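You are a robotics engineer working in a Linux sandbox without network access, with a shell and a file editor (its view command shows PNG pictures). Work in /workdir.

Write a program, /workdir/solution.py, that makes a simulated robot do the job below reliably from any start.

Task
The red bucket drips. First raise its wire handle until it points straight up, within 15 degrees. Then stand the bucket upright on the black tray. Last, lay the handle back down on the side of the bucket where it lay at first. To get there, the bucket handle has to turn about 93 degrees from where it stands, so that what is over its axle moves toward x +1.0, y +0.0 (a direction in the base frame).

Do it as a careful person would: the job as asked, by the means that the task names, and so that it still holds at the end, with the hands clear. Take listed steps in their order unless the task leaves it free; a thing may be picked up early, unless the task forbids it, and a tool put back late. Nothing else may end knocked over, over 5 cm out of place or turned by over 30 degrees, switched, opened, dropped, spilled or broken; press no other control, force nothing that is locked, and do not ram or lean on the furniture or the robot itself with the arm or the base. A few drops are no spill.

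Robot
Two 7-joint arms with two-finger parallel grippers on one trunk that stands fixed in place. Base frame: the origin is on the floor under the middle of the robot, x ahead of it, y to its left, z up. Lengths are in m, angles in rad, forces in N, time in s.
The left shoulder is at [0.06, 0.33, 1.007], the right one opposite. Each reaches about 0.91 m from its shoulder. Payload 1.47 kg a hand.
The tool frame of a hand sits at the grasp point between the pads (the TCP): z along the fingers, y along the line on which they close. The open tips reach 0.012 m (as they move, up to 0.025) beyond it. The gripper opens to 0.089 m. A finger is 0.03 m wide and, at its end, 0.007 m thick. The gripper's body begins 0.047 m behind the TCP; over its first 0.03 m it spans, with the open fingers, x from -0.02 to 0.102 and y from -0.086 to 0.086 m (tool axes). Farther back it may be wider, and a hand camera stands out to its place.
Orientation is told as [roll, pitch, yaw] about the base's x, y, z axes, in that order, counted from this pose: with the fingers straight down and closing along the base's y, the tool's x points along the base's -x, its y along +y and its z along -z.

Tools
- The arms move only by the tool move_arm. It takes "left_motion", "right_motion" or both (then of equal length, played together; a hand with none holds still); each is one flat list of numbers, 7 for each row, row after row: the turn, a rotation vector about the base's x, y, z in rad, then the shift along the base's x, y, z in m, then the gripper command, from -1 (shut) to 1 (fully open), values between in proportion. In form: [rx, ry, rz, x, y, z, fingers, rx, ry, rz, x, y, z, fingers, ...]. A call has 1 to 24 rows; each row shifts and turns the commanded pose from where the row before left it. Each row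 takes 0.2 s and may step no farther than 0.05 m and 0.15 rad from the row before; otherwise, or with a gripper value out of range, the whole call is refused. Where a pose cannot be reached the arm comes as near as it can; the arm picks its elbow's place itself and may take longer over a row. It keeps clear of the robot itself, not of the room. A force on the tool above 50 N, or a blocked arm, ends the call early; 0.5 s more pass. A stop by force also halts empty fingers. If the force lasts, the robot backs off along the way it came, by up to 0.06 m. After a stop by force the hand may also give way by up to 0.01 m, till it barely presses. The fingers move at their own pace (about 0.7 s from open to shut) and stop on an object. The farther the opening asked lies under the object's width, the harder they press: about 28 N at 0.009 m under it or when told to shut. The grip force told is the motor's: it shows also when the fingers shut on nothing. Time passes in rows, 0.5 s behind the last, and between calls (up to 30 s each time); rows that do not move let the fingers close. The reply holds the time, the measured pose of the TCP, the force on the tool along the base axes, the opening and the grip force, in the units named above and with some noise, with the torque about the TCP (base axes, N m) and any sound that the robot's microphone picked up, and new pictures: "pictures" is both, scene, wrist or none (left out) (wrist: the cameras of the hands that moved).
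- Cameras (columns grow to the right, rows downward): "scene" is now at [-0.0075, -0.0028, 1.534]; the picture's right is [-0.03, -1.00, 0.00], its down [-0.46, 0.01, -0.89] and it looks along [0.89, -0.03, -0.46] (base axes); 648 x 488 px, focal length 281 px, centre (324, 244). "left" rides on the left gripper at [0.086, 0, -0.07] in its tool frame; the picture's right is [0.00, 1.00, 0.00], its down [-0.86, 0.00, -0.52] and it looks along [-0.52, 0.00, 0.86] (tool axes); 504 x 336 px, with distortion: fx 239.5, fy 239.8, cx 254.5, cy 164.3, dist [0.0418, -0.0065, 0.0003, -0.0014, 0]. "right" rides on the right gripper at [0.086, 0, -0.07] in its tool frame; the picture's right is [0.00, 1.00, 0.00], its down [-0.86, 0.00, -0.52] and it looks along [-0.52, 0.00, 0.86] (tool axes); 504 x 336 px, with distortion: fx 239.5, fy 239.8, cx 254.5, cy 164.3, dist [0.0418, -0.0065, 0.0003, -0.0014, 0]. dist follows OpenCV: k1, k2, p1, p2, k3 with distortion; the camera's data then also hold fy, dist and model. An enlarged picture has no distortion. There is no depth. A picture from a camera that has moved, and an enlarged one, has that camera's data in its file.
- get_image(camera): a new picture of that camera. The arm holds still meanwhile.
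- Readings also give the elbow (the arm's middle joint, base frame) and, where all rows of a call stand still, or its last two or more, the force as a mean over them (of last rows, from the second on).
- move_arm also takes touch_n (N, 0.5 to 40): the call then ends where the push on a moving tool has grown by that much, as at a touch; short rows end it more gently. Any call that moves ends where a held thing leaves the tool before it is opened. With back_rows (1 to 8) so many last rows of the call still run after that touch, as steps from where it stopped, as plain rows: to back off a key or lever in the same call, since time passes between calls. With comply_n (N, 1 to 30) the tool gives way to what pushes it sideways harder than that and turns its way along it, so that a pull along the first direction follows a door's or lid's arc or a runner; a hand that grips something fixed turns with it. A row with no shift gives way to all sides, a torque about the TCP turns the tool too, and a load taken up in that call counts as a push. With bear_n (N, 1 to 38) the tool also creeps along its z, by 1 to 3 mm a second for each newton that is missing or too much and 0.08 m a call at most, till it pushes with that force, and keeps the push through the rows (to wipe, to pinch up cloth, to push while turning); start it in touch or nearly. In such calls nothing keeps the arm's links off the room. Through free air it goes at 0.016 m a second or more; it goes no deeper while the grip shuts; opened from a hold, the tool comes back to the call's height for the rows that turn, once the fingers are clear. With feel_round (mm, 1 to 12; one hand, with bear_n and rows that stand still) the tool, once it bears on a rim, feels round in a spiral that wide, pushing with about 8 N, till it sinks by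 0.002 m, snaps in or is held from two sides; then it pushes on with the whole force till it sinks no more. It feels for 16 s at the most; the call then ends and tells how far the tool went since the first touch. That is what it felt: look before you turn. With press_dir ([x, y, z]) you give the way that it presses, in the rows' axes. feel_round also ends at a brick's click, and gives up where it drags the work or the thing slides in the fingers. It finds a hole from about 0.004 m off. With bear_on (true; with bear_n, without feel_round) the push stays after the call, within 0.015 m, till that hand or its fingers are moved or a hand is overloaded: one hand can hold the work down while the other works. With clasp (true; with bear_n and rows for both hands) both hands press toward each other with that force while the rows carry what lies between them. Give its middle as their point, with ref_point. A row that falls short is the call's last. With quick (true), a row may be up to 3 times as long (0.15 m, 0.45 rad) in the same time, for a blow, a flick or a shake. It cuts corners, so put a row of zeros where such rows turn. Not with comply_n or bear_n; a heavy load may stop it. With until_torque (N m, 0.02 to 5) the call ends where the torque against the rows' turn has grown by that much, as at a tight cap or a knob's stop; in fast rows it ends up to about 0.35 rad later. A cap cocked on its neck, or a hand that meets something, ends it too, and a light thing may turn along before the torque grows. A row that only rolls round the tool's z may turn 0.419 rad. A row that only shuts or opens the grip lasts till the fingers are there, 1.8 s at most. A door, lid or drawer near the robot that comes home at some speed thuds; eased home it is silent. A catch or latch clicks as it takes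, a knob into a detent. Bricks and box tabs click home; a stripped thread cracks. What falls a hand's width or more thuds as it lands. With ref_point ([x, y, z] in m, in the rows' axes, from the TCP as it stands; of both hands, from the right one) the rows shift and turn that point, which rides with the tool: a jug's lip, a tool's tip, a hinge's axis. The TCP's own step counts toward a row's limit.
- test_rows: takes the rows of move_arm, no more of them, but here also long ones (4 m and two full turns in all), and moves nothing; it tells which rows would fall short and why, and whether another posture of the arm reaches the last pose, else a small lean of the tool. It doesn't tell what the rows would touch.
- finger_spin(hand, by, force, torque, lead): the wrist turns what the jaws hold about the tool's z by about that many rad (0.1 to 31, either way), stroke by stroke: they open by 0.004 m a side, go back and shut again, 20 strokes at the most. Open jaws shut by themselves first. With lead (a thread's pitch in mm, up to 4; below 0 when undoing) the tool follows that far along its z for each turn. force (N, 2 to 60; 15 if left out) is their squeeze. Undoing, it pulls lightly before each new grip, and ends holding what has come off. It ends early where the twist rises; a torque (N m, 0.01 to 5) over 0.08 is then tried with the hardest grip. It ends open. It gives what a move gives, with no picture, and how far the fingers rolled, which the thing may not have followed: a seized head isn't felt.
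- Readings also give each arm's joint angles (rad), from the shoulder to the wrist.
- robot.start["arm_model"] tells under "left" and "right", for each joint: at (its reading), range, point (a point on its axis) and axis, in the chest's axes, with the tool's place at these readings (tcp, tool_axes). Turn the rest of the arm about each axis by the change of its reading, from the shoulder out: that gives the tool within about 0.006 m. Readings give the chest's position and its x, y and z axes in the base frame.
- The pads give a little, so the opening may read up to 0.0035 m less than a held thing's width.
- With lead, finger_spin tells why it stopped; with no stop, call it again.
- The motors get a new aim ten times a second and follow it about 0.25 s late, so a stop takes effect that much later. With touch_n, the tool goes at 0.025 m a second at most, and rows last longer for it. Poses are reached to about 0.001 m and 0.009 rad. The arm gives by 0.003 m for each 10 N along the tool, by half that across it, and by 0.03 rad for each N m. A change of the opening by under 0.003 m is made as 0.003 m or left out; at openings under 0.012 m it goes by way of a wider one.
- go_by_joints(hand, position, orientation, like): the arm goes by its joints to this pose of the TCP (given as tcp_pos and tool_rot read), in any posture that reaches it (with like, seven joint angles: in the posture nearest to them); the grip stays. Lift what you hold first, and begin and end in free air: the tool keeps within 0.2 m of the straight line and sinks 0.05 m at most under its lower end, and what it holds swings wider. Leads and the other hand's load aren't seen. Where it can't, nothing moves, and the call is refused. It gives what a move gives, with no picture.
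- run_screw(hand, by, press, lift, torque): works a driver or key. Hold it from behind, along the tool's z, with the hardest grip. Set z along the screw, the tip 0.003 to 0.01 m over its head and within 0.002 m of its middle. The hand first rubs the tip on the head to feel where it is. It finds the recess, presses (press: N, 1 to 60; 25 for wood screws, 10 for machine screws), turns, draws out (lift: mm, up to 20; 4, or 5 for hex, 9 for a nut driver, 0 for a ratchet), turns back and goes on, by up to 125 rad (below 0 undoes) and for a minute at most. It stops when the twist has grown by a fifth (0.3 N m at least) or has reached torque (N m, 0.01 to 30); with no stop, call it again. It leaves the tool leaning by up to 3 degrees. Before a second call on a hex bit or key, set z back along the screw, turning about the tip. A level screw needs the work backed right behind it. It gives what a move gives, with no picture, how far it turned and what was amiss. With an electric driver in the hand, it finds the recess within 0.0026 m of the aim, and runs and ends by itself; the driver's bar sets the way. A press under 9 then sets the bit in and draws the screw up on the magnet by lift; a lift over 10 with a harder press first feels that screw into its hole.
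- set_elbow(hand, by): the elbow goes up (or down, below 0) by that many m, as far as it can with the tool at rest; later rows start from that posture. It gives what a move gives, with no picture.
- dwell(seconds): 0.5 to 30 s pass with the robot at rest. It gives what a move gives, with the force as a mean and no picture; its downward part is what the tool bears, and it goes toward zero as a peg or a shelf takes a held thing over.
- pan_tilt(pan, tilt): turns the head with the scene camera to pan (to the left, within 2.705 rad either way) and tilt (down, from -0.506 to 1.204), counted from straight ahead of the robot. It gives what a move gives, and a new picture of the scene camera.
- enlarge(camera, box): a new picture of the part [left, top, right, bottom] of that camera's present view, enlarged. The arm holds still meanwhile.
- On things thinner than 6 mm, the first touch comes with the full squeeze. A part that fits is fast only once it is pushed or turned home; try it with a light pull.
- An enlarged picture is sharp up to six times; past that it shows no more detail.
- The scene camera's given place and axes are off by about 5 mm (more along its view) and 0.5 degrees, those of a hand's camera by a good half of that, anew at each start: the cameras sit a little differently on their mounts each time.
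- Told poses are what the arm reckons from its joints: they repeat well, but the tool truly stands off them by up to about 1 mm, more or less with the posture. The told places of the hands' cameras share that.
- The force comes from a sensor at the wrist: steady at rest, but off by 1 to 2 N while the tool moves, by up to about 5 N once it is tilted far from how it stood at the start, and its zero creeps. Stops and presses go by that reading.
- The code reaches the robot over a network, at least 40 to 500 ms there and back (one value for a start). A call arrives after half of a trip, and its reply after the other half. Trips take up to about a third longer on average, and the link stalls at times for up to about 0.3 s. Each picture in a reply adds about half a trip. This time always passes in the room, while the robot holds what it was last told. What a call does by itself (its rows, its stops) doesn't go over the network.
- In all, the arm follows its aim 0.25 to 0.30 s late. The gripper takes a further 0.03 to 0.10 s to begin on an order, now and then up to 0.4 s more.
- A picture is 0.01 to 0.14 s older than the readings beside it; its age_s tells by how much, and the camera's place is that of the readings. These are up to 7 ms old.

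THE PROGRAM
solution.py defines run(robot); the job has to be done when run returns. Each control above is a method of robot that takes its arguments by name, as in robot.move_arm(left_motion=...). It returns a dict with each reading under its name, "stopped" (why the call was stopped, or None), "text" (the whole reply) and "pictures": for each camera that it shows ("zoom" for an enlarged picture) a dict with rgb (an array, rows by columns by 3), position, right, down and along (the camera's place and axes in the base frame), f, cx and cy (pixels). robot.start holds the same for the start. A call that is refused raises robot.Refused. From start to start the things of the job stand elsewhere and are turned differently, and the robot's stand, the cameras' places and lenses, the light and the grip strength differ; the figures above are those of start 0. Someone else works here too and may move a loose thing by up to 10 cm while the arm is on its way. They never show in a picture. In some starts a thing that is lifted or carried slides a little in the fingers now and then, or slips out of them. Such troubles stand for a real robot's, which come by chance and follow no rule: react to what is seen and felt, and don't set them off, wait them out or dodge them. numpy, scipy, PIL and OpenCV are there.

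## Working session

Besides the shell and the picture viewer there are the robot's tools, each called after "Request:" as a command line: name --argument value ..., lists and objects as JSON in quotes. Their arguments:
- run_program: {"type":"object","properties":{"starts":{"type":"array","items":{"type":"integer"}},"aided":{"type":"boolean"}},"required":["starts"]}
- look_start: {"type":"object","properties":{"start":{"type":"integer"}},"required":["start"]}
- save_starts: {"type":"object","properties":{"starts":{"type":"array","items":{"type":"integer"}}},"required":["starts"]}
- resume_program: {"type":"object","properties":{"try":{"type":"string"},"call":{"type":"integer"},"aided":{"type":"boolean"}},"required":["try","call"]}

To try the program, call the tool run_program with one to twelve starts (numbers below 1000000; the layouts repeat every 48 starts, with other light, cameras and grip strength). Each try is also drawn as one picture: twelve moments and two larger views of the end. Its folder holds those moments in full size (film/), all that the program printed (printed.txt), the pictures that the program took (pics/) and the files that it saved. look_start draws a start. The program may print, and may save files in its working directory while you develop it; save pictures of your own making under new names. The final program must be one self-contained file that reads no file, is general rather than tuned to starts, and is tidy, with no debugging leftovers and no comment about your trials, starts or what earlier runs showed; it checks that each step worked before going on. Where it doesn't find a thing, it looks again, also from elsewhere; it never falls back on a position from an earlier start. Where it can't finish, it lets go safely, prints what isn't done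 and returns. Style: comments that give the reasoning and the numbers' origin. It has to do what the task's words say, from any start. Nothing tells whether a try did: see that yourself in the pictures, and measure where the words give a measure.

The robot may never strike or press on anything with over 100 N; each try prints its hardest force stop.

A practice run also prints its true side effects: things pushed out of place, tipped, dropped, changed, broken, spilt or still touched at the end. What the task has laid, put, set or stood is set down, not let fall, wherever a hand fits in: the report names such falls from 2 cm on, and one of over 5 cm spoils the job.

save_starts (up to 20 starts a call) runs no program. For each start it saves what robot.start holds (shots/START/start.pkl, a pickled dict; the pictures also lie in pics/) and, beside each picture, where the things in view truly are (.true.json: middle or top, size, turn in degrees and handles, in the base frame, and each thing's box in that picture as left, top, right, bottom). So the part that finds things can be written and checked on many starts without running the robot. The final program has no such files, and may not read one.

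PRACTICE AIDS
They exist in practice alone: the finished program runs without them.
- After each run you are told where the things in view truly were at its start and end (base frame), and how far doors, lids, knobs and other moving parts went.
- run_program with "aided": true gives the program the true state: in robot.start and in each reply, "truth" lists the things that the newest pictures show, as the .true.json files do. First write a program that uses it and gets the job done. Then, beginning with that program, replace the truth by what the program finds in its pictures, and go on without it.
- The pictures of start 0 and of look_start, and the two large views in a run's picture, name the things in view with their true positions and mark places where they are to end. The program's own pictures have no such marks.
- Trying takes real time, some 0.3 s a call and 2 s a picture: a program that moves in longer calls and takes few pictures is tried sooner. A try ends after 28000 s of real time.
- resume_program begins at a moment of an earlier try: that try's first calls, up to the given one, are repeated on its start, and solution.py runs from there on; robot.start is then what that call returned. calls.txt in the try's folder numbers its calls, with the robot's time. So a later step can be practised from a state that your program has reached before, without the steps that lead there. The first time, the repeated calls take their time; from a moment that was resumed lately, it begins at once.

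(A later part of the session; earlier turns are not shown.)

```bash
cd /workdir && sed -n 330,900p core.py
```

```text
        guesses = [np.r_[body.axle, rad(yaw), body.state[4:6], swing] for yaw in range(-48, 49, 4)
                   for swing in (LYING, -LYING, *rad([-8, -4, 0, 4, 8]))]
        state = search(view, grip_shape, guesses, 0, 0.006)
        leeway = [0.01, 0.01, 0.01, 0.1, 0.03, 0.03, 0.1 if abs(state[6]) < STANDING else 0.01]
        state, (grip, _, _) = fit(view, bucket_shape, state, leeway, NEAR_REACHES[1:])
        if grip < 0.65:
            raise Setback("the handle's white grip is not in sight")
        return Bucket(state)

    def find_tray(self, bucket, counter_z=COUNTER_Z):
        """The tray's state; its corners suffice where the bucket covers it."""
        view = self.view()
        view.hide(body_shape(bucket.state))
        guesses = [np.r_[patch, counter_z, rad(yaw)] for patch in PATCHES for yaw in range(-75, 91, 15)]
        state = search(view, tray_shape, guesses, 0.1, 0.01)
        view = self.close_up(view, state[:3])
        view.hide(body_shape(bucket.state))
        state, (match,) = fit(view, tray_shape, state, [0.03, 0.03, 0.001, 0.2], (0.02, *NEAR_REACHES[:3]))
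        if match < 0.7:
            raise Setback('the black tray is not in sight')
        return state

    def find_dome(self, bucket, tray):
        """The middle of the bin's lid, or None if none shows behind the tray."""
        view = self.view()
        view.hide(body_shape(bucket.state))
        guesses = [np.r_[tray[:2] + [x, y], DOME_Z] for x in (0.2, 0.4) for y in (-0.2, 0, 0.2)]
        state = search(view, dome_shape, guesses, 0.1, 0.01)
        view = self.close_up(view, state)
        view.hide(body_shape(bucket.state))
        state, (match,) = fit(view, dome_shape, state, [0.03, 0.03, 0.008], (0.02, *NEAR_REACHES[:2]))
        return state if match > 0.5 else None


def mount_error(picture):
    """How far a hand camera truly sits from its told place, in its own axes. That is some 0.003,
    too much to get a fingertip between grip and rim; the open fingers in its picture show it."""
    view = View(picture)
    # The camera's axes and place in the tool frame, from the robot's description.
    tool_axes = view.axes.T @ [[0, 1, 0], [-0.856, 0, -0.517], [-0.517, 0, 0.856]]
    tcp = view.position - tool_axes @ [0.0863, 0, -0.0702]

    def fingers(offset):
        return [(tcp + finger @ tool_axes.T - offset @ view.axes, 'finger', 0.001) for finger in FINGERS]

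    offset, match = fit(view, fingers, np.zeros(3), [0.003, 0.003, 0.004], (0.012, 0.008, 0.005, 0.003, 0.002, 0.002))
    return offset if min(match) > 0.3 else np.zeros(3)


# ---------------------------------------------------------------------------------------------
# Moving. A pose is (place of the TCP, matrix of the tool's axes).

DOWNWARD = np.diag([-1.0, 1.0, -1.0])  # the tool's axes at roll, pitch and yaw zero


class Hand:
    def __init__(self, robot, name):
        self.robot, self.name = robot, name
        self.side = 1 if name == 'left' else -1
        self.camera = Camera(robot, name, mount_error(robot.start['pictures'][name]))
        # Fingers ahead and one over the other, the camera on the side toward the robot's middle.
        self.level = np.array([[0, 0, 1], [-self.side, 0, 0], [0, -self.side, 0]])
        self.reply, self.opening = robot.start, FULL_OPENING
        self.aim = self.pose()  # rows count from the commanded pose, so keep track of it

    def read(self, what):
        return np.array(self.reply[f'{self.name}_{what}'])

    def pose(self):
        return self.read('tcp_pos'), Rotation.from_euler('xyz', self.read('tool_rot')).as_matrix() @ DOWNWARD

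    def load(self):
        """The downward force on the tool, taken at rest, where the sensor is steady."""
        self.reply = self.robot.dwell(seconds=0.6)
        return -self.read('ft_force')[2]

    def move(self, *poses, step=0.03, turn=0.1):
        """Go through the poses in straight lines, by at most step and turn in a row of 0.2 s."""
        rows = []
        for goal, goal_axes in poses:
            shift, twist = goal - self.aim[0], Rotation.from_matrix(goal_axes @ self.aim[1].T).as_rotvec()
            count = int(np.ceil(max(np.linalg.norm(shift) / step, np.linalg.norm(twist) / turn, 1)))
            rows += [np.r_[twist / count, shift / count, 2 * self.opening / FULL_OPENING - 1]] * count
            self.aim = goal, goal_axes
        for first in range(0, len(rows), 24):
            motion = np.concatenate(rows[first:first + 24]).tolist()
            self.reply = self.robot.move_arm(**{f'{self.name}_motion': motion}, pictures='none')
            if self.reply['stopped']:
                self.aim = self.pose()
                raise Setback(f'the {self.name} arm was stopped: {self.reply["stopped"]}')
        if np.linalg.norm(self.pose()[0] - self.aim[0]) > 0.008:
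            self.aim = self.pose()
            raise Setback(f'the {self.name} hand fell short of its goal')

    def shift(self, by, **pace):
        self.move((self.aim[0] + by, self.aim[1]), **pace)

    def jaws(self, opening):
        self.opening = opening
        self.move(self.aim)

    def free_pose(self, x, y, z, pitch, inward):
        """A pose on this hand's side, the fingers tilted down by pitch and turned inward."""
        return np.array([x, self.side * y, z]), spin(z=-self.side * inward) @ spin(y=pitch) @ self.level

    def unfold(self):
        """The arm starts with its shoulder so turned that the first joint reaches its limit before
        the elbow points ahead. Give the first and third joints half a turn each, at a pose with
        the upper arm nearly vertical, where the tool hardly moves by that."""
        self.move(self.free_pose(0.3, 0.33, 1.375, rad(90), 0), step=0.04, turn=0.14)
        orientation = Rotation.from_matrix(self.aim[1] @ DOWNWARD).as_euler('xyz')
        try:
            self.reply = self.robot.go_by_joints(hand=self.name, position=self.aim[0].tolist(),
                                                 orientation=orientation.tolist(),
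                                                 like=[-1.5, 0.31, 2.29, 0.74, -0.44, 2.57, -1.14])
        except self.robot.Refused:
            print(f'The {self.name} arm keeps its first posture, with less reach.')
        self.aim = self.pose()

    def park(self):
        """Higher than the raised handle, short of the counter and out of the head's view of it."""
        self.move(self.free_pose(0.36, 0.42, 1.38, 0, rad(25)), step=0.04, turn=0.12)

    def at(self, bucket, point, ahead, above=0.0, pitch=0.0, skew=0.0):
        """The pose that has the point so far ahead of the TCP and so far above it, the fingers
        turned by skew from square to the axle, then tilted down about the axle by pitch."""
        frame = bucket.axes @ spin(y=pitch) @ spin(z=skew)
        return point - frame @ [ahead, 0, above], frame @ self.level

    def cradling(self, bucket, start, end):
        """Poses 5 degrees apart along the handle's arc, with the grip resting on the lower pad."""
        return [self.at(bucket, bucket.grip(swing), 0.005, GRIP_RADIUS - SLACK / 2, CRADLE)
                for swing in np.linspace(start, end, int(abs(end - start) / rad(5)) + 2)]

    def past_rim(self, bucket):
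        """Poses from under the lying grip to over the rim. The lower fingertip keeps 0.143 from
        the bucket's axis, between the rim (0.139) and where the grip would drop off it (0.149),
        and the fingers tilt down only once it is as high as the rim."""
        return [self.at(bucket, bucket.beside(0.143, up), TIP_REACH, -SLACK / 2, rad(pitch))
                for up, pitch in ((-0.023, 0), (0, 0), (0.016, 10), (0.031, 20))]

    def look(self, expected):
        """The bucket as the hand camera sees it, if it is about as expected."""
        leeway = [0.01, 0.01, 0.006, 0.05, 0.015, 0.015, 0.01 if expected.swing == LYING else 0.05]
        state, (grip, *body) = fit(self.camera.view(), bucket_shape, expected.state, leeway,
                                   (0.025, *NEAR_REACHES, 0.003))
        bucket = Bucket(state)
        # The fingers hide part of the outlines, and the head camera may be 0.015 off.
        if grip < 0.4 or max(body) < 0.25 or np.linalg.norm(bucket.grip() - expected.grip()) > 0.03:
            raise Setback('the bucket or its handle is not where it should be')
        return bucket


# ---------------------------------------------------------------------------------------------
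# The job

def stands_on(bucket, tray):
    """If the bucket is upright with its middle well inside the tray. Its foot is a little wider
    than the tray, so it stands level on both rims or leans by 3 degrees on one."""
    across, along, _ = (bucket.foot - tray[:3]) @ spin(z=tray[3])
    return abs(across) < 0.045 and abs(along) < 0.06 and bucket.tilt < rad(7)


def spot_on(tray, bucket, dome):
    """Where on the tray the bucket's foot should go. 0.003 short of the middle it sits on both
    rims. If its lip would come within 0.004 of the bin's lid there, take the nearest place where
    it doesn't, rather along the tray than across it."""
    offsets = np.array([(x, y, 0) for x in np.arange(0, -0.021, -0.002) for y in np.arange(-0.03, 0.031, 0.005)])
    spots = tray[:3] + (offsets - [0.003, 0, 0]) @ spin(z=tray[3]).T
    cost = np.linalg.norm(offsets * [1, 0.2, 0], axis=1)
    if dome is not None:
        lips = spots[:, None] + LIP @ spin(z=bucket.yaw).T + (TRAY_HEIGHT + AXLE_HEIGHT) * UP
        gaps = np.linalg.norm(lips - dome, axis=2).min(1) - DOME_RADIUS
        cost += 10 * np.maximum(0.004 - gaps, 0)
    return spots[cost.argmin()]


class Job:
    # The head's (pan, tilt): first on the middle of the counter, then to either side.
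    GAZES = ((0.05, 0.55), (0.45, 0.7), (-0.35, 0.7))

    def __init__(self, robot):
        self.robot = robot
        self.head = Camera(robot, 'scene')
        self.left, self.right = Hand(robot, 'left'), Hand(robot, 'right')
        self.dome = None
        self.hanging = False
        self.left_to_do = 'raise the handle, stand the bucket on the tray, lay the handle down'

    def with_head(self, find):
        """What find makes of the head camera, from another gaze if need be."""
        for pan, tilt in self.GAZES:
            self.robot.pan_tilt(pan=pan, tilt=tilt)
            try:
                return find(self.head)
            except Setback as setback:
                reason = setback
        raise reason

    def survey(self):
        """Bucket and tray, seen by the head or else by a hand held out over the counter's edge."""
        def find(camera):
            bucket = camera.find_bucket()
            tray = camera.find_tray(bucket)
            if self.dome is None:
                self.dome = camera.find_dome(bucket, tray)
            return bucket, tray

        try:
            return self.with_head(find)
        except Setback as setback:
            reason = setback
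        for hand in (self.left, self.right):
            hand.move(hand.free_pose(0.33, 0.2, 1.42, rad(25), rad(60)))
            try:
                return find(hand.camera)
            except Setback as setback:
                reason = setback
            finally:
                hand.park()
        raise reason

    def raise_handle(self, hand, bucket):
        bucket = bucket.swung(LYING)
        hand.opening = SLACK
        for distance in (0.09, 0.05):  # the first leaves room for the head camera's error
            hand.move(hand.at(bucket, bucket.grip(), distance))
            bucket = hand.look(bucket).swung(LYING)
        hand.move(*hand.past_rim(bucket), hand.cradling(bucket, OVER_RIM, 0)[0], step=0.006, turn=0.05)
        bucket = hand.look(bucket.swung(OVER_RIM))
        hand.move(*hand.cradling(bucket, OVER_RIM, bucket.plumb + UPRIGHT), step=0.015)

    def carry(self, hand, bucket, tray):
        # To reach across, the fingers point away from the shoulder, as far as the pads still
        # cover the grip. They tilt up a little, so that a slipping grip rolls inward, not out.
        x, y, _ = bucket.axle - [0.06, hand.side * 0.33, 0]
        stance = dict(pitch=rad(-5), skew=np.clip(np.arctan2(y, x) - bucket.yaw, rad(-35), rad(35)))
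        hand.opening = WIDE
        hand.move(hand.at(bucket, bucket.grip(), 0.08, **stance))
        bucket = hand.look(bucket)
        hand.move(hand.at(bucket, bucket.grip(), 0.005, **stance), step=0.012)
        hand.jaws(0)
        if abs(hand.read('opening') - 2 * GRIP_RADIUS) > 0.006:
            raise Setback('the fingers did not close on the grip')
        self.hanging = True
        hand.shift(LIFT * UP, step=0.005)
        bucket = hand.look(bucket.shifted(LIFT * UP))

        # Travel 0.03 nearer to the robot than either end, clear of the things at the back.
        way = (spot_on(tray, bucket, self.dome) - bucket.foot) * [1, 1, 0]
        lane = min(way[0], 0) - 0.03
        place, axes = hand.aim
        hand.move(*[(place + [lane, share * way[1], 0], axes) for share in (0.1, 1)], step=0.018)
        bucket = hand.look(bucket.shifted(hand.aim[0] - place))

        for _ in range(4):
            way = self.with_head(lambda camera: self.way_to_tray(camera, bucket))
            if np.linalg.norm(way) < 0.002:
                break
            hand.shift(way, step=0.008)
            bucket = bucket.shifted(way)
            if np.linalg.norm(way) < 0.02:  # too short a shift to have gone wrong
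                break
        bucket = bucket.shifted(self.set_down(hand))

        # The grip may have rolled between the pads: turn the handle to where it stays by itself.
        bucket = hand.look(bucket)
        turn = spin(*bucket.axes[:, 1] * (bucket.swing - bucket.plumb - UPRIGHT))
        hand.move((bucket.axle + turn @ (hand.aim[0] - bucket.axle), turn @ hand.aim[1]), step=0.004)

    def way_to_tray(self, camera, bucket):
        """The level shift that brings the hanging bucket over the tray as it lies now. Both are
        taken from the same camera, the counter's height too, so that its error cancels."""
        seen, _ = camera.find_body()
        tray = camera.find_tray(seen, seen.foot[2] - LIFT)
        return (spot_on(tray, bucket, self.dome) - seen.axle) * [1, 1, 0]

    def set_down(self, hand):
        """Lower the bucket till most of its weight is off the hand, at most to the counter.
        Gives the shift."""
        place, load = hand.aim[0], hand.load()
        hand.shift(-0.005 * UP, step=0.003)
        while hand.load() > load - 0.7 * WEIGHT and hand.aim[0][2] > place[2] - LIFT:
            hand.shift(-0.0015 * UP)
        self.hanging = False
        return hand.aim[0] - place

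    def lay_handle(self, hand, bucket):
        hand.opening = WIDE
        hand.move(hand.at(bucket, bucket.grip(), 0.07, pitch=CRADLE))
        bucket = hand.look(bucket)
        # The upper fingertip now reaches down behind the grip. Drawn straight back, it tips the
        # handle over its balance and onto the lower pad, which is at 18 degrees.
        hand.move(hand.at(bucket, bucket.grip(), 0.003, 0.002, CRADLE), step=0.012)
        hand.jaws(SLACK)
        tipped, *arc = hand.cradling(bucket, bucket.plumb + rad(18), OVER_RIM)
        hand.move(tipped, step=0.006)
        hand.move(*arc, step=0.015)
        bucket = hand.look(bucket.swung(OVER_RIM))
        hand.move(*hand.past_rim(bucket)[:0:-1], step=0.006, turn=0.05)
        # The lower finger sinks away as the jaws open, and leaves the handle on its stop.
        hand.opening = WIDE
        hand.move(hand.at(bucket, bucket.grip(LYING), 0.022), step=0.004)

    def withdraw(self, hand):
        """Let go and park. Each part is tried even if the one before was cut short."""
        parts = [lambda: hand.jaws(WIDE), lambda: hand.shift(-0.07 * hand.aim[1][:, 2], step=0.012), hand.park]
        if self.hanging:
            parts.insert(0, lambda: self.set_down(hand))
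        for part in parts:
            try:
                part()
            except Setback as setback:
                print(f'While letting go, {setback}.')
        self.hanging = False

    def next_step(self):
        """Look, and give the step that is due with its hand and arguments, or None if all is done."""
        bucket, tray = self.survey()
        nearer = self.left if bucket.axle[1] > 0 else self.right
        standing, placed = abs(bucket.swing - bucket.plumb) < STANDING, stands_on(bucket, tray)
        print(f'The handle is at {np.degrees(bucket.swing):.0f} degrees; the bucket leans by '
              f'{np.degrees(bucket.tilt):.0f} and is {"on" if placed else "off"} the tray.')
        self.left_to_do = 'lay the handle down'
        if not placed:
            self.left_to_do = 'stand the bucket on the tray, ' + self.left_to_do
        if standing and placed:
            return self.lay_handle, nearer, bucket
        if standing:
            return self.carry, self.left if tray[1] > 0 else self.right, bucket, tray
        if bucket.swing < 0:
            raise Setback('the handle lies on the far side, out of reach')
        if not placed:
            self.left_to_do = 'raise the handle, ' + self.left_to_do
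            return self.raise_handle, nearer, bucket
        return None

    def do(self):
        for hand in (self.left, self.right):
            hand.unfold()
            hand.park()
        for _ in range(12):  # three steps and the last look, with two more tries for each
            hand = None
            try:
                due = self.next_step()
                if due is None:
                    return True
                step, hand, *things = due
                step(hand, *things)
            except Setback as setback:
                print(f'Setback: {setback}.')
            if hand:
                self.withdraw(hand)
        return False


def run(robot):
    job = Job(robot)
    try:
        done = job.do()
    except Setback as setback:
        print(f'Setback: {setback}.')
        done = False
    print('Done.' if done else f'Not done: {job.left_to_do}.')
```

```bash
cd /workdir && cat wrap.py logs.py; ls runs; ls runs/016_start36 runs/016_start36/pics | head -80
```

```text
# ======== development wrapper ========
import pickle as _pk, sys as _sys, traceback as _tb
_LOG=[]; _T={}; _out=[]
def _tp(*a): _out.append(' '.join(str(k) for k in a))
np.set_printoptions(precision=1,suppress=True,linewidth=250)
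def _true():
    if 'bucket' not in _T or 'bucket handle' not in _T: return None
    h,b=_T['bucket handle'],_T['bucket']; C=np.array(h['pivot']); c=np.array(b['centre'])
    up=C-c; up/=np.linalg.norm(up)
    if b['tilt']==0: up=UP
    return np.r_[C,rad(b['yaw']+90),-up[1],up[0],rad(h['now'])]
def _where():
    return '/'.join(f.name for f in _tb.extract_stack()[:-2] if f.name in('raise_handle','carry','lay_handle','withdraw','survey','set_down','look','way_to_tray','unfold','park','find_body','find_bucket','find_tray','find_dome'))
class _Proxy:
    def __init__(s,r): s._r=r; s.start=r.start; s.Refused=r.Refused; s._note('start',r.start)
    def _note(s,name,o):
        for t in o.get('truth',[]) or []: _T[t['name']]=t
        w=_where(); _LOG.append((name,w,dict(o),dict(_T)))
        if name in('move_arm','go_by_joints','dwell'):
            n=s._hand
            _tp(f"#{len(_LOG)-1} {o['time_s']:.1f} {w} {name[:4]} {n[0]} tcp",np.array(o[n+'_tcp_pos'])*1000,'F',np.array(o[n+'_ft_force']),'op',round(o[n+'_opening']*1000,1),'q',np.round(o[n+'_joint angles'],2).tolist(),'el',np.round(o[n+'_elbow'],2).tolist(),o['stopped'] or '')
    def __getattr__(s,name):
        f=getattr(s._r,name)
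        def call(**k):
            if name=='move_arm': s._hand='left' if 'left_motion' in k else 'right'
            if name=='go_by_joints': s._hand=k['hand']
            o=f(**k); s._note(name,o); return o
        return call
_fit=fit
def fit(view,shape,guess,leeway,reaches):
    st,m=_fit(view,shape,guess,leeway,reaches); t=_true(); U=np.r_[[1000]*3,[57.3]*4]
    line=f'   fit#{len(_LOG)-1} {_where()} {shape.__name__} {st*U[:len(st)]} m {np.round(m,2).tolist()}'
    if t is not None and len(st)==7 and reaches is not FAR_REACHES:
        line+=f' err {(st-t)*U} griperr {(Bucket(st).grip()-Bucket(t).grip())*1000} true swing {t[6]*57.3:.1f}'
        if 'serving tray' in _T:
            tr=_T['serving tray']; d=(Bucket(t).foot-tr['centre'])@spin(z=rad(tr['yaw']+90))
            if np.linalg.norm(d)<.12: line+=f' foot {d[:2]*1000} tilt {_T["bucket"]["tilt"]}'
    if reaches is not FAR_REACHES or len(st)==3: _tp(line)
    return st,m
_run=run
def run(robot):
    try: _run(_Proxy(robot))
    except Exception: print(_tb.format_exc()[-900:])
    finally:
        open('trace.txt','w').write('\n'.join(_out)+'\n'); _pk.dump(_LOG,open('log.pkl','wb'))
import pickle,glob,numpy as np,cv2
def load(run): return pickle.load(open(f'/workdir/runs/{run}/log.pkl','rb'))
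def pic(o): 
    p=o['pictures']; return p.get('zoom') or list(p.values())[0]
def montage(ims,n,out,sc=1):
    ims=[cv2.resize(i,None,fx=sc,fy=sc,interpolation=cv2.INTER_AREA if sc<1 else cv2.INTER_CUBIC) for i in ims]
    H=max(i.shape[0] for i in ims);W=max(i.shape[1] for i in ims)
    ims=[np.pad(i,((0,H-i.shape[0]),(0,W-i.shape[1]),(0,0))) for i in ims]
    while len(ims)%n: ims.append(ims[0]*0)
    cv2.imwrite(out,np.vstack([np.hstack(ims[k:k+n]) for k in range(0,len(ims),n)])[:,:,::-1])
def label(im,t):
    im=np.ascontiguousarray(im).copy(); cv2.putText(im,t,(4,16),0,.55,(0,255,255),2); return im
004_start26
005_start0
006_start0
007_start0
008_start9
009_start9
010_start10
010_start27
011_start17
011_start2
011_start20
011_start23
011_start26
011_start31
011_start36
011_start37
012_start2
013_start36
014_start36
015_start2
016_start10
016_start20
016_start36
runs/016_start36:
calls.txt
film
film.png
log.pkl
pics
printed.txt
solution.py
trace.txt

runs/016_start36/pics:
000_left.json
000_left.png
000_right.json
000_right.png
000_scene.json
000_scene.png
010_scene.json
010_scene.png
011_scene.json
011_scene.png
012_zoom.json
012_zoom.png
013_scene.json
013_scene.png
014_zoom.json
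014_zoom.png
015_scene.json
015_scene.png
016_zoom.json
016_zoom.png
018_right.json
018_right.png
021_right.json
021_right.png
024_right.json
024_right.png
031_scene.json
031_scene.png
032_scene.json
032_scene.png
033_zoom.json
033_zoom.png
034_scene.json
034_scene.png
035_zoom.json
035_zoom.png
038_left.json
038_left.png
043_left.json
043_left.png
046_left.json
046_left.png
047_scene.json
047_scene.png
048_scene.json
048_scene.png
049_zoom.json
049_zoom.png
050_scene.json
050_scene.png
051_zoom.json
051_zoom.png
052_scene.json
052_scene.png
053_scene.json
053_scene.png
054_zoom.json
054_zoom.png
055_scene.json
055_scene.png
056_zoom.json
056_zoom.png
057_scene.json
057_scene.png
058_scene.json
058_scene.png
059_zoom.json
059_zoom.png
060_scene.json
```

```bash
cd /workdir && cut -c1-260 runs/016_start36/trace.txt | sed -n 1,110p
```

```text
   fit#0  fingers [-0.7 -2.5  4.3] m [0.74, 0.69]
   fit#0  fingers [-2.9 -1.1  3.4] m [0.8, 0.78]
#1 3.4 unfold move l tcp [ 299.4  330.  1374.2] F [ 0.5  0.  -0.2] op 88.8 q [1.05, -0.21, -0.67, 0.8, -0.22, 2.49, -1.35] el [0.08, 0.36, 1.3] 
#2 7.8 unfold go_b l tcp [ 299.2  329.6 1375.2] F [-0.2  0.2  0.4] op 88.8 q [-1.45, 0.35, 2.32, 0.74, -0.48, 2.58, -1.09] el [0.11, 0.39, 1.3] 
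#3 11.4 park move l tcp [ 360.2  420.6 1379. ] F [-0.7  0.5  2.9] op 88.8 q [-1.73, 1.81, 2.81, 2.3, -1.22, 1.08, -1.26] el [0.03, 0.63, 0.99] 
#4 14.7 unfold move r tcp [ 300.1 -329.6 1375.1] F [ 0.1  0.  -0.3] op 88.8 q [0.61, -0.16, -0.43, 0.8, -0.1, 2.48, -1.46] el [0.07, -0.35, 1.3] 
#5 18.9 unfold go_b r tcp [ 300.  -330.1 1375.1] F [-0.2 -0.2  0.3] op 88.8 q [-1.48, 0.34, 2.33, 0.75, -0.47, 2.57, -1.1] el [0.1, -0.39, 1.3] 
#6 22.7 park move r tcp [ 360.5 -419.9 1379. ] F [-2.7  1.  -0.6] op 88.8 q [-1.72, 1.81, 2.81, 2.3, -1.22, 1.09, -1.27] el [0.03, -0.63, 0.99] 
   fit#9 survey/find_bucket/find_body body_shape [ 688.  -202.8 1191.9    0.    -0.     0.1    0. ] m [0.87, 0.96] err [  1.    1.2  -1.1   2.   -0.    0.1 -93. ] griperr [146.   -3.8 151.5] true swing 93.0
   fit#9 survey/find_bucket bucket_shape [ 688.  -203.1 1191.8   -2.1    0.1    0.1   93. ] m [0.99, 0.9, 0.95] err [ 1.   0.9 -1.2 -0.1  0.1  0.1  0. ] griperr [ 1.   1.1 -0.9] true swing 93.0
   fit#11 survey/find_tray tray_shape [709.5 116.8 947.5   0.1] m [0.95]
   fit#13 survey/find_dome dome_shape [ 884.9  241.  1187.4] m [0.82]
#14 31.2 raise_handle move r tcp [ 453.6 -193.5 1184. ] F [-2.1  1.4 -1.3] op 29.5 q [-1.75, 1.1, 2.59, 2.77, -2.1, 1.24, 0.15] el [0.04, -0.57, 1.18] 
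   fit#15 raise_handle/look bucket_shape [ 687.1 -203.3 1192.2   -1.8   -0.1   -0.1   92.9] m [0.97, 0.82, 0.7] err [ 0.1  0.7 -0.8  0.2 -0.1 -0.1 -0.1] griperr [ 0.   0.1 -0.7] true swing 93.0
#16 33.2 raise_handle move r tcp [ 493.1 -197.3 1182.5] F [-2.3  1.7 -1.3] op 29.5 q [-1.73, 1.02, 2.46, 2.69, -2.23, 1.16, 0.19] el [0.06, -0.56, 1.19] 
   fit#17 raise_handle/look bucket_shape [ 686.6 -201.5 1191.3   -1.2   -0.2    0.1   92.8] m [0.99, 0.62, 0.6] err [-0.4  2.5 -1.7  0.8 -0.2  0.1 -0.2] griperr [-0.5  0.5 -1. ] true swing 93.0
#18 39.0 raise_handle move r tcp [ 552.5 -198.1 1254.2] F [-2.   1.  -1.7] op 30.0 q [-1.51, 0.86, 2.4, 2.13, -1.56, 1.16, -0.37] el [0.11, -0.52, 1.23] 
   fit#19 raise_handle/look bucket_shape [ 689.7 -203.7 1191.4   -1.8    0.1    0.1   67.3] m [0.92, 0.81, 0.61] err [ 0.7  0.3 -1.6  0.2  0.1  0.1  0.1] griperr [ 0.7 -0.1 -1.5] true swing 67.2
#20 43.2 raise_handle move r tcp [ 684.  -203.3 1341.2] F [-2.1  1.1 -1.5] op 30.0 q [-1.04, 0.63, 1.92, 1.49, -1.45, 1.05, -0.65] el [0.18, -0.44, 1.25] 
#21 44.6 withdraw move r tcp [ 684.  -203.2 1341.2] F [-2.   1.5 -1.1] op 49.6 q [-1.04, 0.63, 1.92, 1.49, -1.45, 1.05, -0.65] el [0.18, -0.44, 1.25] 
#22 46.7 withdraw move r tcp [ 620.  -201.3 1371.4] F [-1.8  0.8 -1.1] op 49.6 q [-1.25, 0.63, 2.19, 1.59, -1.4, 1.16, -0.65] el [0.15, -0.46, 1.26] 
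#23 50.1 withdraw/park move r tcp [ 361.3 -420.2 1378.2] F [-2.7  1.3 -0.6] op 49.6 q [-1.82, 1.78, 2.75, 2.31, -1.16, 1.0, -1.3] el [0.01, -0.62, 0.99] 
   fit#26 survey/find_bucket/find_body body_shape [ 690.2 -202.3 1192.     0.    -0.2    0.2    0. ] m [0.87, 0.96] err [ 1.2  1.7 -1.   2.  -0.2  0.2 -3.5] griperr [10.6  1.8 -0.7] true swing 3.5
   fit#26 survey/find_bucket bucket_shape [ 690.  -203.  1192.    -3.3    0.     0.2    3.9] m [0.97, 0.89, 0.95] err [ 1.   1.  -1.  -1.3  0.   0.2  0.4] griperr [ 0.5  1.2 -1.1] true swing 3.5
   fit#28 survey/find_tray tray_shape [709.5 116.8 947.6   0.1] m [0.95]
#29 60.3 carry move l tcp [ 617.5 -150.2 1331.3] F [-0.6  0.4  2.3] op 50.0 q [-0.28, 0.9, 1.65, 1.4, -2.33, 0.54, -0.27] el [0.29, 0.34, 1.19] 
   fit#30 carry/look bucket_shape [ 688.6 -204.3 1194.2   -2.7   -0.2    0.1    4. ] m [0.6, 0.97, 0.0] err [-0.4 -0.3  1.2 -0.7 -0.2  0.1  0.5] griperr [-1.2  0.4  1.1] true swing 3.5
#31 63.3 carry move l tcp [ 674.1 -197.  1339. ] F [-0.5  0.4  1.9] op 50.0 q [0.12, 1.04, 1.53, 0.9, -2.24, 0.46, -0.57] el [0.31, 0.25, 1.15] 
#32 65.5 carry move l tcp [ 674.5 -198.  1338.3] F [-0.7  0.4  2.1] op 20.0 q [0.12, 1.04, 1.53, 0.89, -2.24, 0.46, -0.57] el [0.31, 0.25, 1.15] 
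#33 68.2 carry move l tcp [ 674.3 -197.6 1361.2] F [-0.2  0.8 -1.6] op 20.0 q [0.18, 1.04, 1.54, 0.8, -2.15, 0.47, -0.69] el [0.3, 0.23, 1.15] 
   fit#34 carry/look bucket_shape [ 688.2 -207.2 1218.6   -2.9    0.2    0.2    3.6] m [0.74, 0.97, 0.0] err [ 0.2 -2.2  1.6 -0.9  0.2  0.2  0.5] griperr [-0.5 -2.4  1.6] true swing 3.1
#35 73.3 carry move l tcp [ 644.    95.9 1361.8] F [-0.8  1.4 -1.8] op 20.0 q [-1.01, 0.94, 1.87, 1.67, -1.91, 0.2, -0.62] el [0.22, 0.5, 1.19] 
   fit#36 carry/look bucket_shape [ 658.3   85.2 1218.8   -2.9    0.3    0.2    3.7] m [0.75, 0.84, 0.0] err [ 0.3 -2.8  1.8 -0.9  0.3  0.2  0.7] griperr [-1.1 -3.3  1.7] true swing 3.0 foot [-51. -27.] tilt 0
   fit#39 carry/way_to_tray/find_body body_shape [ 656.1   89.  1217.1   -0.    -0.1    0.     0. ] m [0.72, 0.95] err [-1.9  1.   0.1  2.  -0.1  0.  -3. ] griperr [5.8 1.  0.3] true swing 3.0 foot [-51. -27.] tilt 0
   fit#41 carry/way_to_tray/find_tray tray_shape [606.6 571.5 949.1  86.4] m [0.31]
   fit#44 carry/way_to_tray/find_body body_shape [ 655.6   89.7 1216.3    0.    -0.2    0.3    0. ] m [0.75, 0.96] err [-2.4  1.7 -0.7  2.  -0.2  0.3 -3. ] griperr [ 5.9  1.8 -0.6] true swing 3.0 foot [-51. -27.] tilt 0
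   fit#46 carry/way_to_tray/find_tray tray_shape [ 819.  -233.5  948.3   90.2] m [0.27]
   fit#49 carry/way_to_tray/find_body body_shape [ 654.1   87.3 1217.5   -0.     0.1   -0.6    0. ] m [0.87, 0.95] err [-3.9 -0.7  0.5  2.   0.1 -0.6 -2.9] griperr [ 2.  -1.3  0.7] true swing 2.9 foot [-51. -27.] tilt 0
   fit#51 carry/way_to_tray/find_tray tray_shape [ 818.8 -233.8  949.5   90.1] m [0.3]
#52 88.3 withdraw/set_down dwel l tcp [ 644.    95.6 1361.5] F [-0.5  0.7 -2.1] op 20.0 q [-1.01, 0.93, 1.87, 1.67, -1.91, 0.2, -0.62] el [0.22, 0.5, 1.19] 
#53 89.5 withdraw/set_down move l tcp [ 644.5   95.7 1356.3] F [-0.4  0.7 -1.5] op 20.0 q [-1.01, 0.94, 1.87, 1.68, -1.94, 0.2, -0.6] el [0.22, 0.5, 1.19] 
#54 91.0 withdraw/set_down dwel l tcp [ 644.4   95.6 1356.6] F [-0.5  0.8 -1.8] op 20.0 q [-1.01, 0.94, 1.87, 1.68, -1.94, 0.2, -0.6] el [0.22, 0.5, 1.19] 
#55 92.0 withdraw/set_down move l tcp [ 644.4   95.8 1355.5] F [-0.3  0.4 -1.9] op 20.0 q [-1.01, 0.94, 1.87, 1.68, -1.94, 0.2, -0.59] el [0.22, 0.5, 1.19] 
#56 93.5 withdraw/set_down dwel l tcp [ 644.3   95.7 1355.6] F [-0.3  0.8 -1.8] op 20.0 q [-1.01, 0.94, 1.87, 1.68, -1.94, 0.2, -0.59] el [0.22, 0.5, 1.19] 
#57 94.5 withdraw/set_down move l tcp [ 644.7   95.7 1353.4] F [-0.5  0.9 -1.9] op 20.0 q [-1.01, 0.95, 1.87, 1.68, -1.95, 0.2, -0.59] el [0.22, 0.5, 1.19] 
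#58 96.0 withdraw/set_down dwel l tcp [ 644.7   95.8 1353.5] F [-0.5  0.9 -1.5] op 20.0 q [-1.01, 0.95, 1.87, 1.68, -1.95, 0.2, -0.59] el [0.22, 0.5, 1.19] 
#59 97.0 withdraw/set_down move l tcp [ 644.6   96.  1352.6] F [-0.4  0.8 -1.9] op 20.0 q [-1.01, 0.95, 1.87, 1.69, -1.96, 0.2, -0.58] el [0.22, 0.5, 1.19] 
#60 98.5 withdraw/set_down dwel l tcp [ 644.6   96.  1352.7] F [-0.6  0.7 -1.8] op 20.0 q [-1.01, 0.95, 1.87, 1.69, -1.96, 0.2, -0.58] el [0.22, 0.5, 1.19] 
#61 99.5 withdraw/set_down move l tcp [ 643.7   95.9 1351.6] F [-0.2  0.6  0.4] op 20.0 q [-1.01, 0.96, 1.87, 1.69, -1.97, 0.2, -0.58] el [0.22, 0.5, 1.19] 
#62 101.0 withdraw/set_down dwel l tcp [ 644.2   95.4 1351.3] F [-0.2  0.1  1.4] op 20.0 q [-1.01, 0.96, 1.87, 1.69, -1.97, 0.2, -0.57] el [0.22, 0.5, 1.19] 
#63 102.5 withdraw move l tcp [ 644.    95.8 1350.7] F [-0.9  1.2  1.8] op 50.0 q [-1.01, 0.96, 1.87, 1.69, -1.98, 0.2, -0.57] el [0.22, 0.5, 1.19] 
#64 104.5 withdraw move l tcp [ 588.8  138.6 1346. ] F [0.  0.8 1.5] op 50.4 q [-1.3, 0.98, 2.03, 1.92, -1.95, 0.18, -0.54] el [0.17, 0.54, 1.19] 
#65 107.4 withdraw/park move l tcp [ 358.2  422.2 1379.8] F [-0.4  0.7 -2.1] op 51.2 q [-2.02, 1.7, 2.66, 2.33, -0.97, 0.82, -1.4] el [-0.05, 0.61, 1.02] 
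   fit#68 survey/find_bucket/find_body body_shape [ 395.7  500.  1203.4    0.    -0.2    0.4    0. ] m [0.06, 0.08] err [ 65.7 102.  -12.6  36.    3.3   9.5   3.2] griperr [ 83.2  98.3 -11.6] true swing -3.2
   fit#71 survey/find_bucket/find_body body_shape [ 703.6  581.8 1203.6    0.    -0.4   -0.3    0. ] m [0.0, 0.04] err [380.6 149.8 -10.4  33.  -14.1   1.2  -0.9] griperr [385.6 184.1  -6.4] true swing 0.9
   fit#74 survey/find_bucket/find_body body_shape [ 400.7  448.6 1195.5    0.     0.     0.1    0. ] m [0.0, 0.0] err [ 76.7  18.6 -18.5  32.  -12.7   2.2  -0.9] griperr [ 84.1  49.2 -15. ] true swing 0.9
#75 119.0 survey move l tcp [ 329.8  202.9 1420.4] F [ 0.2  0.3 -2.3] op 50.8 q [-1.58, 1.17, 2.78, 1.89, -0.5, 1.2, -1.54] el [0.08, 0.58, 1.17] 
   fit#77 survey/find_bucket/find_body body_shape [ 591.5 -154.5 1202.3   -0.     0.3   -0.3    0. ] m [0.08, 0.18] err [ 299.5 -372.5  -63.7   65.    -5.9    3.8   -3.7] griperr [ 313.  -366.2  -62.8] true swing 3.7
#78 122.4 survey/park move l tcp [ 359.4  422.  1380.7] F [-0.2  0.2 -1.6] op 51.2 q [-2.02, 1.69, 2.66, 2.33, -0.97, 0.82, -1.4] el [-0.05, 0.61, 1.02] 
#79 125.6 survey move r tcp [ 331.4 -201.3 1417.8] F [-2.1  0.6  0.7] op 49.6 q [-1.41, 1.22, 2.8, 1.86, -0.66, 1.29, -1.45] el [0.12, -0.58, 1.15] 
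   fit#81 survey/find_bucket/find_body body_shape [ 466.7  -23.9 1208.2   -0.    -0.1   -0.4    0. ] m [0.1, 0.2] err [ 140.7 -430.9   -6.8   29.    -5.2    1.1   -0.9] griperr [ 145.5 -418.8   -6.2] true swing 0.9
#82 129.0 survey/park move r tcp [ 361.3 -419.9 1377.4] F [-2.6  1.7 -0.7] op 49.6 q [-1.88, 1.76, 2.72, 2.32, -1.1, 0.94, -1.33] el [-0.01, -0.62, 1.0] 
   fit#85 survey/find_bucket/find_body body_shape [ 365.8  440.3 1211.8    0.     2.9    2.8    0. ] m [0.25, 0.18] err [31.8 20.3 -1.2 27.  -7.3  7.9 -0.9] griperr [53.7 37.6  1.3] true swing 0.9
   fit#88 survey/find_bucket/find_body body_shape [ 348.7  436.  1210.7    0.     0.     0.3    0. ] m [0.46, 0.1] err [21.7 28.  -3.3 28.  -5.1  2.8 -0.9] griperr [30.8 39.8 -2.5] true swing 0.9
   fit#91 survey/find_bucket/find_body body_shape [ 518.7 -159.1 1205.4    0.    -0.1    0.1    0. ] m [0.03, 0.21] err [ 191.7 -567.1   -8.6   28.    -5.2    2.2   -0.8] griperr [ 199.  -554.9   -8. ] true swing 0.8
#92 140.4 survey move l tcp [ 330.6  202.6 1421. ] F [ 0.2  1.1 -2.5] op 50.8 q [-1.58, 1.16, 2.78, 1.88, -0.5, 1.2, -1.54] el [0.08, 0.58, 1.17] 
   fit#94 survey/find_bucket/find_body body_shape [ 585.7 -134.9 1212.3    0.     0.    -0.2    0. ] m [0.03, 0.18] err [ 292.7 -353.9  -53.7   66.    -4.     6.4   -0.2] griperr [ 309.1 -344.3  -52.4] true swing 0.2
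#95 143.8 survey/park move l tcp [ 359.5  422.  1379.9] F [-0.1  1.  -2.2] op 51.2 q [-2.02, 1.7, 2.66, 2.34, -0.98, 0.82, -1.39] el [-0.05, 0.61, 1.02] 
#96 146.3 survey move r tcp [ 330.9 -201.2 1418.6] F [-2.1 -0.2  0.5] op 49.6 q [-1.46, 1.2, 2.79, 1.87, -0.61, 1.26, -1.48] el [0.1, -0.58, 1.16] 
   fit#98 survey/find_bucket/find_body body_shape [ 468.5  -20.2 1209.5   -0.     0.    -0.     0. ] m [0.08, 0.21] err [ 129.5 -441.2   -3.5   26.   -11.1    7.6   -0.7] griperr [ 150.  -414.1    0.5] true swing 0.7
#99 149.7 survey/park move r tcp [ 361.6 -419.6 1378.2] F [-2.5  1.6 -0.6] op 49.6 q [-1.88, 1.75, 2.72, 2.31, -1.1, 0.94, -1.33] el [-0.01, -0.62, 1.0] 
   fit#102 survey/find_bucket/find_body body_shape [ 370.1  444.4 1204.3    0.     0.6    2.2    0. ] m [0.23, 0.11] err [46.1 38.4 -9.7 27.  -4.5  3.7 -0.7] griperr [57.1 48.9 -9.2] true swing 0.7
   fit#105 survey/find_bucket/find_body body_shape [ 361.5  435.6 1217.4    0.     3.8    2.1    0. ] m [0.59, 0.31] err [28.5 20.6  4.4 26.  -4.9  6.7 -0.7] griperr [47.  32.1  6.1] true swing 0.7
   fit#108 survey/find_bucket/find_body body_shape [ 519.3 -158.9 1204.3    0.    -0.     0.1    0. ] m [0.03, 0.2] err [ 181.3 -578.9   -8.7   25.   -10.7    6.7   -0.7] griperr [ 199.7 -552.7   -5.2] true swing 0.7
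#109 161.0 survey move l tcp [ 330.5  201.7 1421.1] F [ 0.   0.3 -3.5] op 50.8 q [-1.58, 1.16, 2.78, 1.88, -0.51, 1.2, -1.54] el [0.08, 0.58, 1.17] 
   fit#111 survey/find_bucket/find_body body_shape [ 593.5 -161.  1198.    -0.     0.2   -0.2    0. ] m [0.06, 0.04] err [ 304.5 -366.   -70.    57.    -1.8    2.8   -2.3] griperr [ 314.8 -366.3  -69.6] true swing 2.3
#112 164.4 survey/park move l tcp [ 360.3  421.3 1380.3] F [-0.4  0.5 -1.8] op 51.2 q [-2.02, 1.69, 2.66, 2.33, -0.98, 0.82, -1.39] el [-0.05, 0.61, 1.02] 
#113 167.0 survey move r tcp [ 332.4 -200.6 1418.7] F [-2.4  0.4  0.4] op 49.6 q [-1.46, 1.2, 2.79, 1.87, -0.61, 1.26, -1.48] el [0.1, -0.58, 1.16] 
   fit#115 survey/find_bucket/find_body body_shape [ 467.1  -21.9 1207.9   -0.     0.    -0.3    0. ] m [0.09, 0.17] err [ 134.1 -439.9   -5.1   25.   -10.2    5.3    0.1] griperr [ 147.1 -414.2   -2.1] true swing -0.1
#116 170.4 survey/park move r tcp [ 362.1 -419.9 1377.6] F [-2.7  1.5 -0.5] op 49.6 q [-1.89, 1.75, 2.72, 2.32, -1.1, 0.94, -1.33] el [-0.01, -0.62, 1.0] 
   fit#119 survey/find_bucket/find_body body_shape [ 614.6  474.2 1197.     0.    -1.4   -1.7    0. ] m [0.07, 0.24] err [286.6  65.2 -16.   24.   -7.5   1.9   0.2] griperr [290.9  84.4 -15. ] true swing -0.2
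   fit#122 survey/find_bucket/find_body body_shape [ 349.4  428.9 1218.     0.     2.7    2.3    0. ] m [0.56, 0.32] err [21.4 16.9  5.  24.  -5.5  5.9  0.2] griperr [35.8 31.   6.5] true swing -0.2
   fit#125 survey/find_bucket/find_body body_shape [ 519.1 -159.4 1204.5    0.    -0.     0.1    0. ] m [0.03, 0.21] err [ 191.1 -571.4   -8.5   24.    -7.7    4.2    0.1] griperr [ 201.4 -551.9   -6.9] true swing -0.1
#126 181.9 survey move l tcp [ 331.2  201.8 1421.3] F [-0.3  1.5 -2.5] op 50.8 q [-1.59, 1.16, 2.78, 1.88, -0.49, 1.2, -1.55] el [0.07, 0.58, 1.17] 
   fit#128 survey/find_bucket/find_body body_shape [ 605.4 -187.2 1199.7   -0.     0.3   -0.3    0. ] m [0.02, 0.16] err [ 310.4 -409.2  -65.3   61.    -4.8    7.9    0.9] griperr [ 329.1 -395.1  -63.3] true swing -0.9
#129 185.2 survey/park move l tcp [ 360.7  421.6 1380.7] F [-0.5  0.7 -1.9] op 51.2 q [-2.03, 1.69, 2.66, 2.33, -0.97, 0.82, -1.4] el [-0.05, 0.61, 1.02] 
#130 187.8 survey move r tcp [ 332.2 -200.2 1418.9] F [-2.3  0.6  0.9] op 49.6 q [-1.47, 1.2, 2.79, 1.87, -0.61, 1.26, -1.48] el [0.11, -0.58, 1.16] 
   fit#132 survey/find_bucket/find_body body_shape [ 467.6  -23.5 1208.4   -0.    -0.1   -0.4    0. ] m [0.09, 0.18] err [ 134.6 -435.5   -4.6   23.    -9.3    3.6   -0.9] griperr [ 145.8 -413.1   -2.4] true swing 0.9
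#133 191.2 survey/park move r tcp [ 362.1 -419.3 1378.1] F [-2.5  1.7 -0.7] op 49.6 q [-1.89, 1.75, 2.72, 2.31, -1.09, 0.94, -1.34] el [-0.01, -0.62, 1.0] 
   fit#136 survey/find_bucket/find_body body_shape [ 367.4  448.5 1211.5    0.     0.7    1.7    0. ] m [0.47, 0.11] err [35.4 37.5 -1.5 23.  -7.4  5.8 -0.9] griperr [52.1 55.3  0.3] true swing 0.9
   fit#139 survey/find_bucket/find_body body_shape [ 359.4  434.  1214.    -0.     2.4    2.2    0. ] m [0.56, 0.17] err [29.4 24.   1.  23.  -5.8  5.3 -0.9] griperr [44.8 37.7  2.4] true swing 0.9
   fit#142 survey/find_bucket/find_body body_shape [ 519.8 -159.1 1203.9    0.    -0.1    0.1    0. ] m [0.03, 0.19] err [ 188.8 -570.1   -9.1   22.    -8.8    3.7   -0.9] griperr [ 200.3 -548.9   -7.2] true swing 0.9
#143 202.6 survey move l tcp [ 331.4  201.5 1421.2] F [ 0.1  0.9 -2.5] op 50.8 q [-1.58, 1.16, 2.78, 1.88, -0.5, 1.2, -1.54] el [0.08, 0.58, 1.17] 
   fit#145 survey/find_bucket/find_body body_shape [ 616.7 -205.3 1206.9   -0.    -0.1    0.1    0. ] m [0.0, 0.16] err [ 321.7 -426.3  -58.1   58.    -6.2    7.2    0.8] griperr [ 338.8 -408.9  -56.1] true swing -0.8
#146 206.0 survey/park move l tcp [ 362.1  420.5 1380.7] F [-0.4  0.7 -1.6] op 51.2 q [-2.03, 1.68, 2.65, 2.33, -0.96, 0.8, -1.4] el [-0.05, 0.61, 1.02] 
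#147 208.6 survey move r tcp [ 332.4 -199.5 1418.1] F [-1.9  0.2  0.7] op 49.6 q [-1.47, 1.2, 2.79, 1.87, -0.61, 1.26, -1.47] el [0.1, -0.58, 1.16] 
   fit#149 survey/find_bucket/find_body body_shape [ 467.3  -25.2 1210.2   -0.     0.1    0.5    0. ] m [0.1, 0.21] err [ 134.3 -437.2   -1.8   25.    -8.6    5.6   -0.6] griperr [ 149.9 -416.2    0.5] true swing 0.6
#150 212.7 survey/park move r tcp [ 363.5 -419.  1379.8] F [-2.7  1.4 -0.4] op 49.6 q [-1.89, 1.74, 2.71, 2.31, -1.1, 0.93, -1.32] el [-0.01, -0.62, 1.0] 
   fit#153 survey/find_bucket/find_body body_shape [ 360.   435.6 1216.6    0.     3.3    3.7    0. ] m [0.67, 0.1] err [30.  22.6  4.6 25.  -5.9  6.7 -0.7] griperr [48.6 36.7  6.1] true swing 0.7
   fit#156 survey/find_bucket/find_body body_shape [ 352.1  426.1 1218.1    0.     2.7    2.4    0. ] m [0.57, 0.32] err [23.1 15.1  5.1 25.  -5.3  6.  -0.7] griperr [39.8 27.8  6.6] true swing 0.7
   fit#159 survey/find_bucket/find_body body_shape [ 661.   617.8 1207.8    0.     0.1   -0.2    0. ] m [0.0, 0.24] err [331.  208.8  -5.2  26.   -7.    3.9  -0.7] griperr [342.3 225.7  -3.7] true swing 0.7
#160 224.2 survey move l tcp [ 332.1  201.6 1421.9] F [ 0.4  1.9 -2. ] op 50.8 q [-1.59, 1.16, 2.77, 1.88, -0.49, 1.2, -1.55] el [0.08, 0.58, 1.17] 
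   fit#162 survey/find_bucket/find_body body_shape [ 614.8 -204.2 1205.5   -0.     0.2   -0.2    0. ] m [0.0, 0.19] err [ 320.8 -427.2  -59.5   59.    -6.9    6.9    0.8] griperr [ 337.1 -408.   -57.2] true swing -0.8
#163 227.5 survey/park move l tcp [ 362.1  420.9 1380.7] F [-0.7  1.1 -2. ] op 51.2 q [-2.03, 1.68, 2.66, 2.33, -0.97, 0.81, -1.39] el [-0.05, 0.61, 1.02] 
#164 230.7 survey move r tcp [ 333.5 -200.  1418.7] F [-2.2  0.4  0.8] op 49.6 q [-1.47, 1.2, 2.79, 1.87, -0.62, 1.26, -1.48] el [0.1, -0.58, 1.16] 
   fit#166 survey/find_bucket/find_body body_shape [ 468.3  -23.3 1208.    -0.    -0.1   -0.4    0. ] m [0.09, 0.17] err [ 135.3 -433.3   -5.    26.    -8.7    4.7   -0.6] griperr [ 148.4 -412.    -2.8] true swing 0.6
#167 234.1 survey/park move r tcp [ 363.8 -419.1 1378.4] F [-2.7  1.7 -0.4] op 49.6 q [-1.89, 1.74, 2.71, 2.32, -1.1, 0.93, -1.33] el [-0.01, -0.62, 1.0] 
   fit#170 survey/find_bucket/find_body body_shape [ 364.3  434.  1212.5   -0.     3.2    3.4    0. ] m [0.48, 0.14] err [35.3 25.  -0.5 26.  -5.   7.  -0.6] griperr [54.3 36.8  0.8] true swing 0.6
   fit#173 survey/find_bucket/find_body body_shape [ 356.1  429.7 1219.     0.     3.1    2.3    0. ] m [0.57, 0.3] err [24.1 17.7  6.  26.  -6.   6.9 -0.6] griperr [42.8 32.2  8. ] true swing 0.6
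   fit#176 survey/find_bucket/find_body body_shape [ 653.8  615.5 1210.5    0.     0.1   -0.2    0. ] m [0.0, 0.27] err [320.8 203.5  -2.5  26.   -9.1   4.9  -0.6] griperr [334.4 225.6  -0.1] true swing 0.6
```

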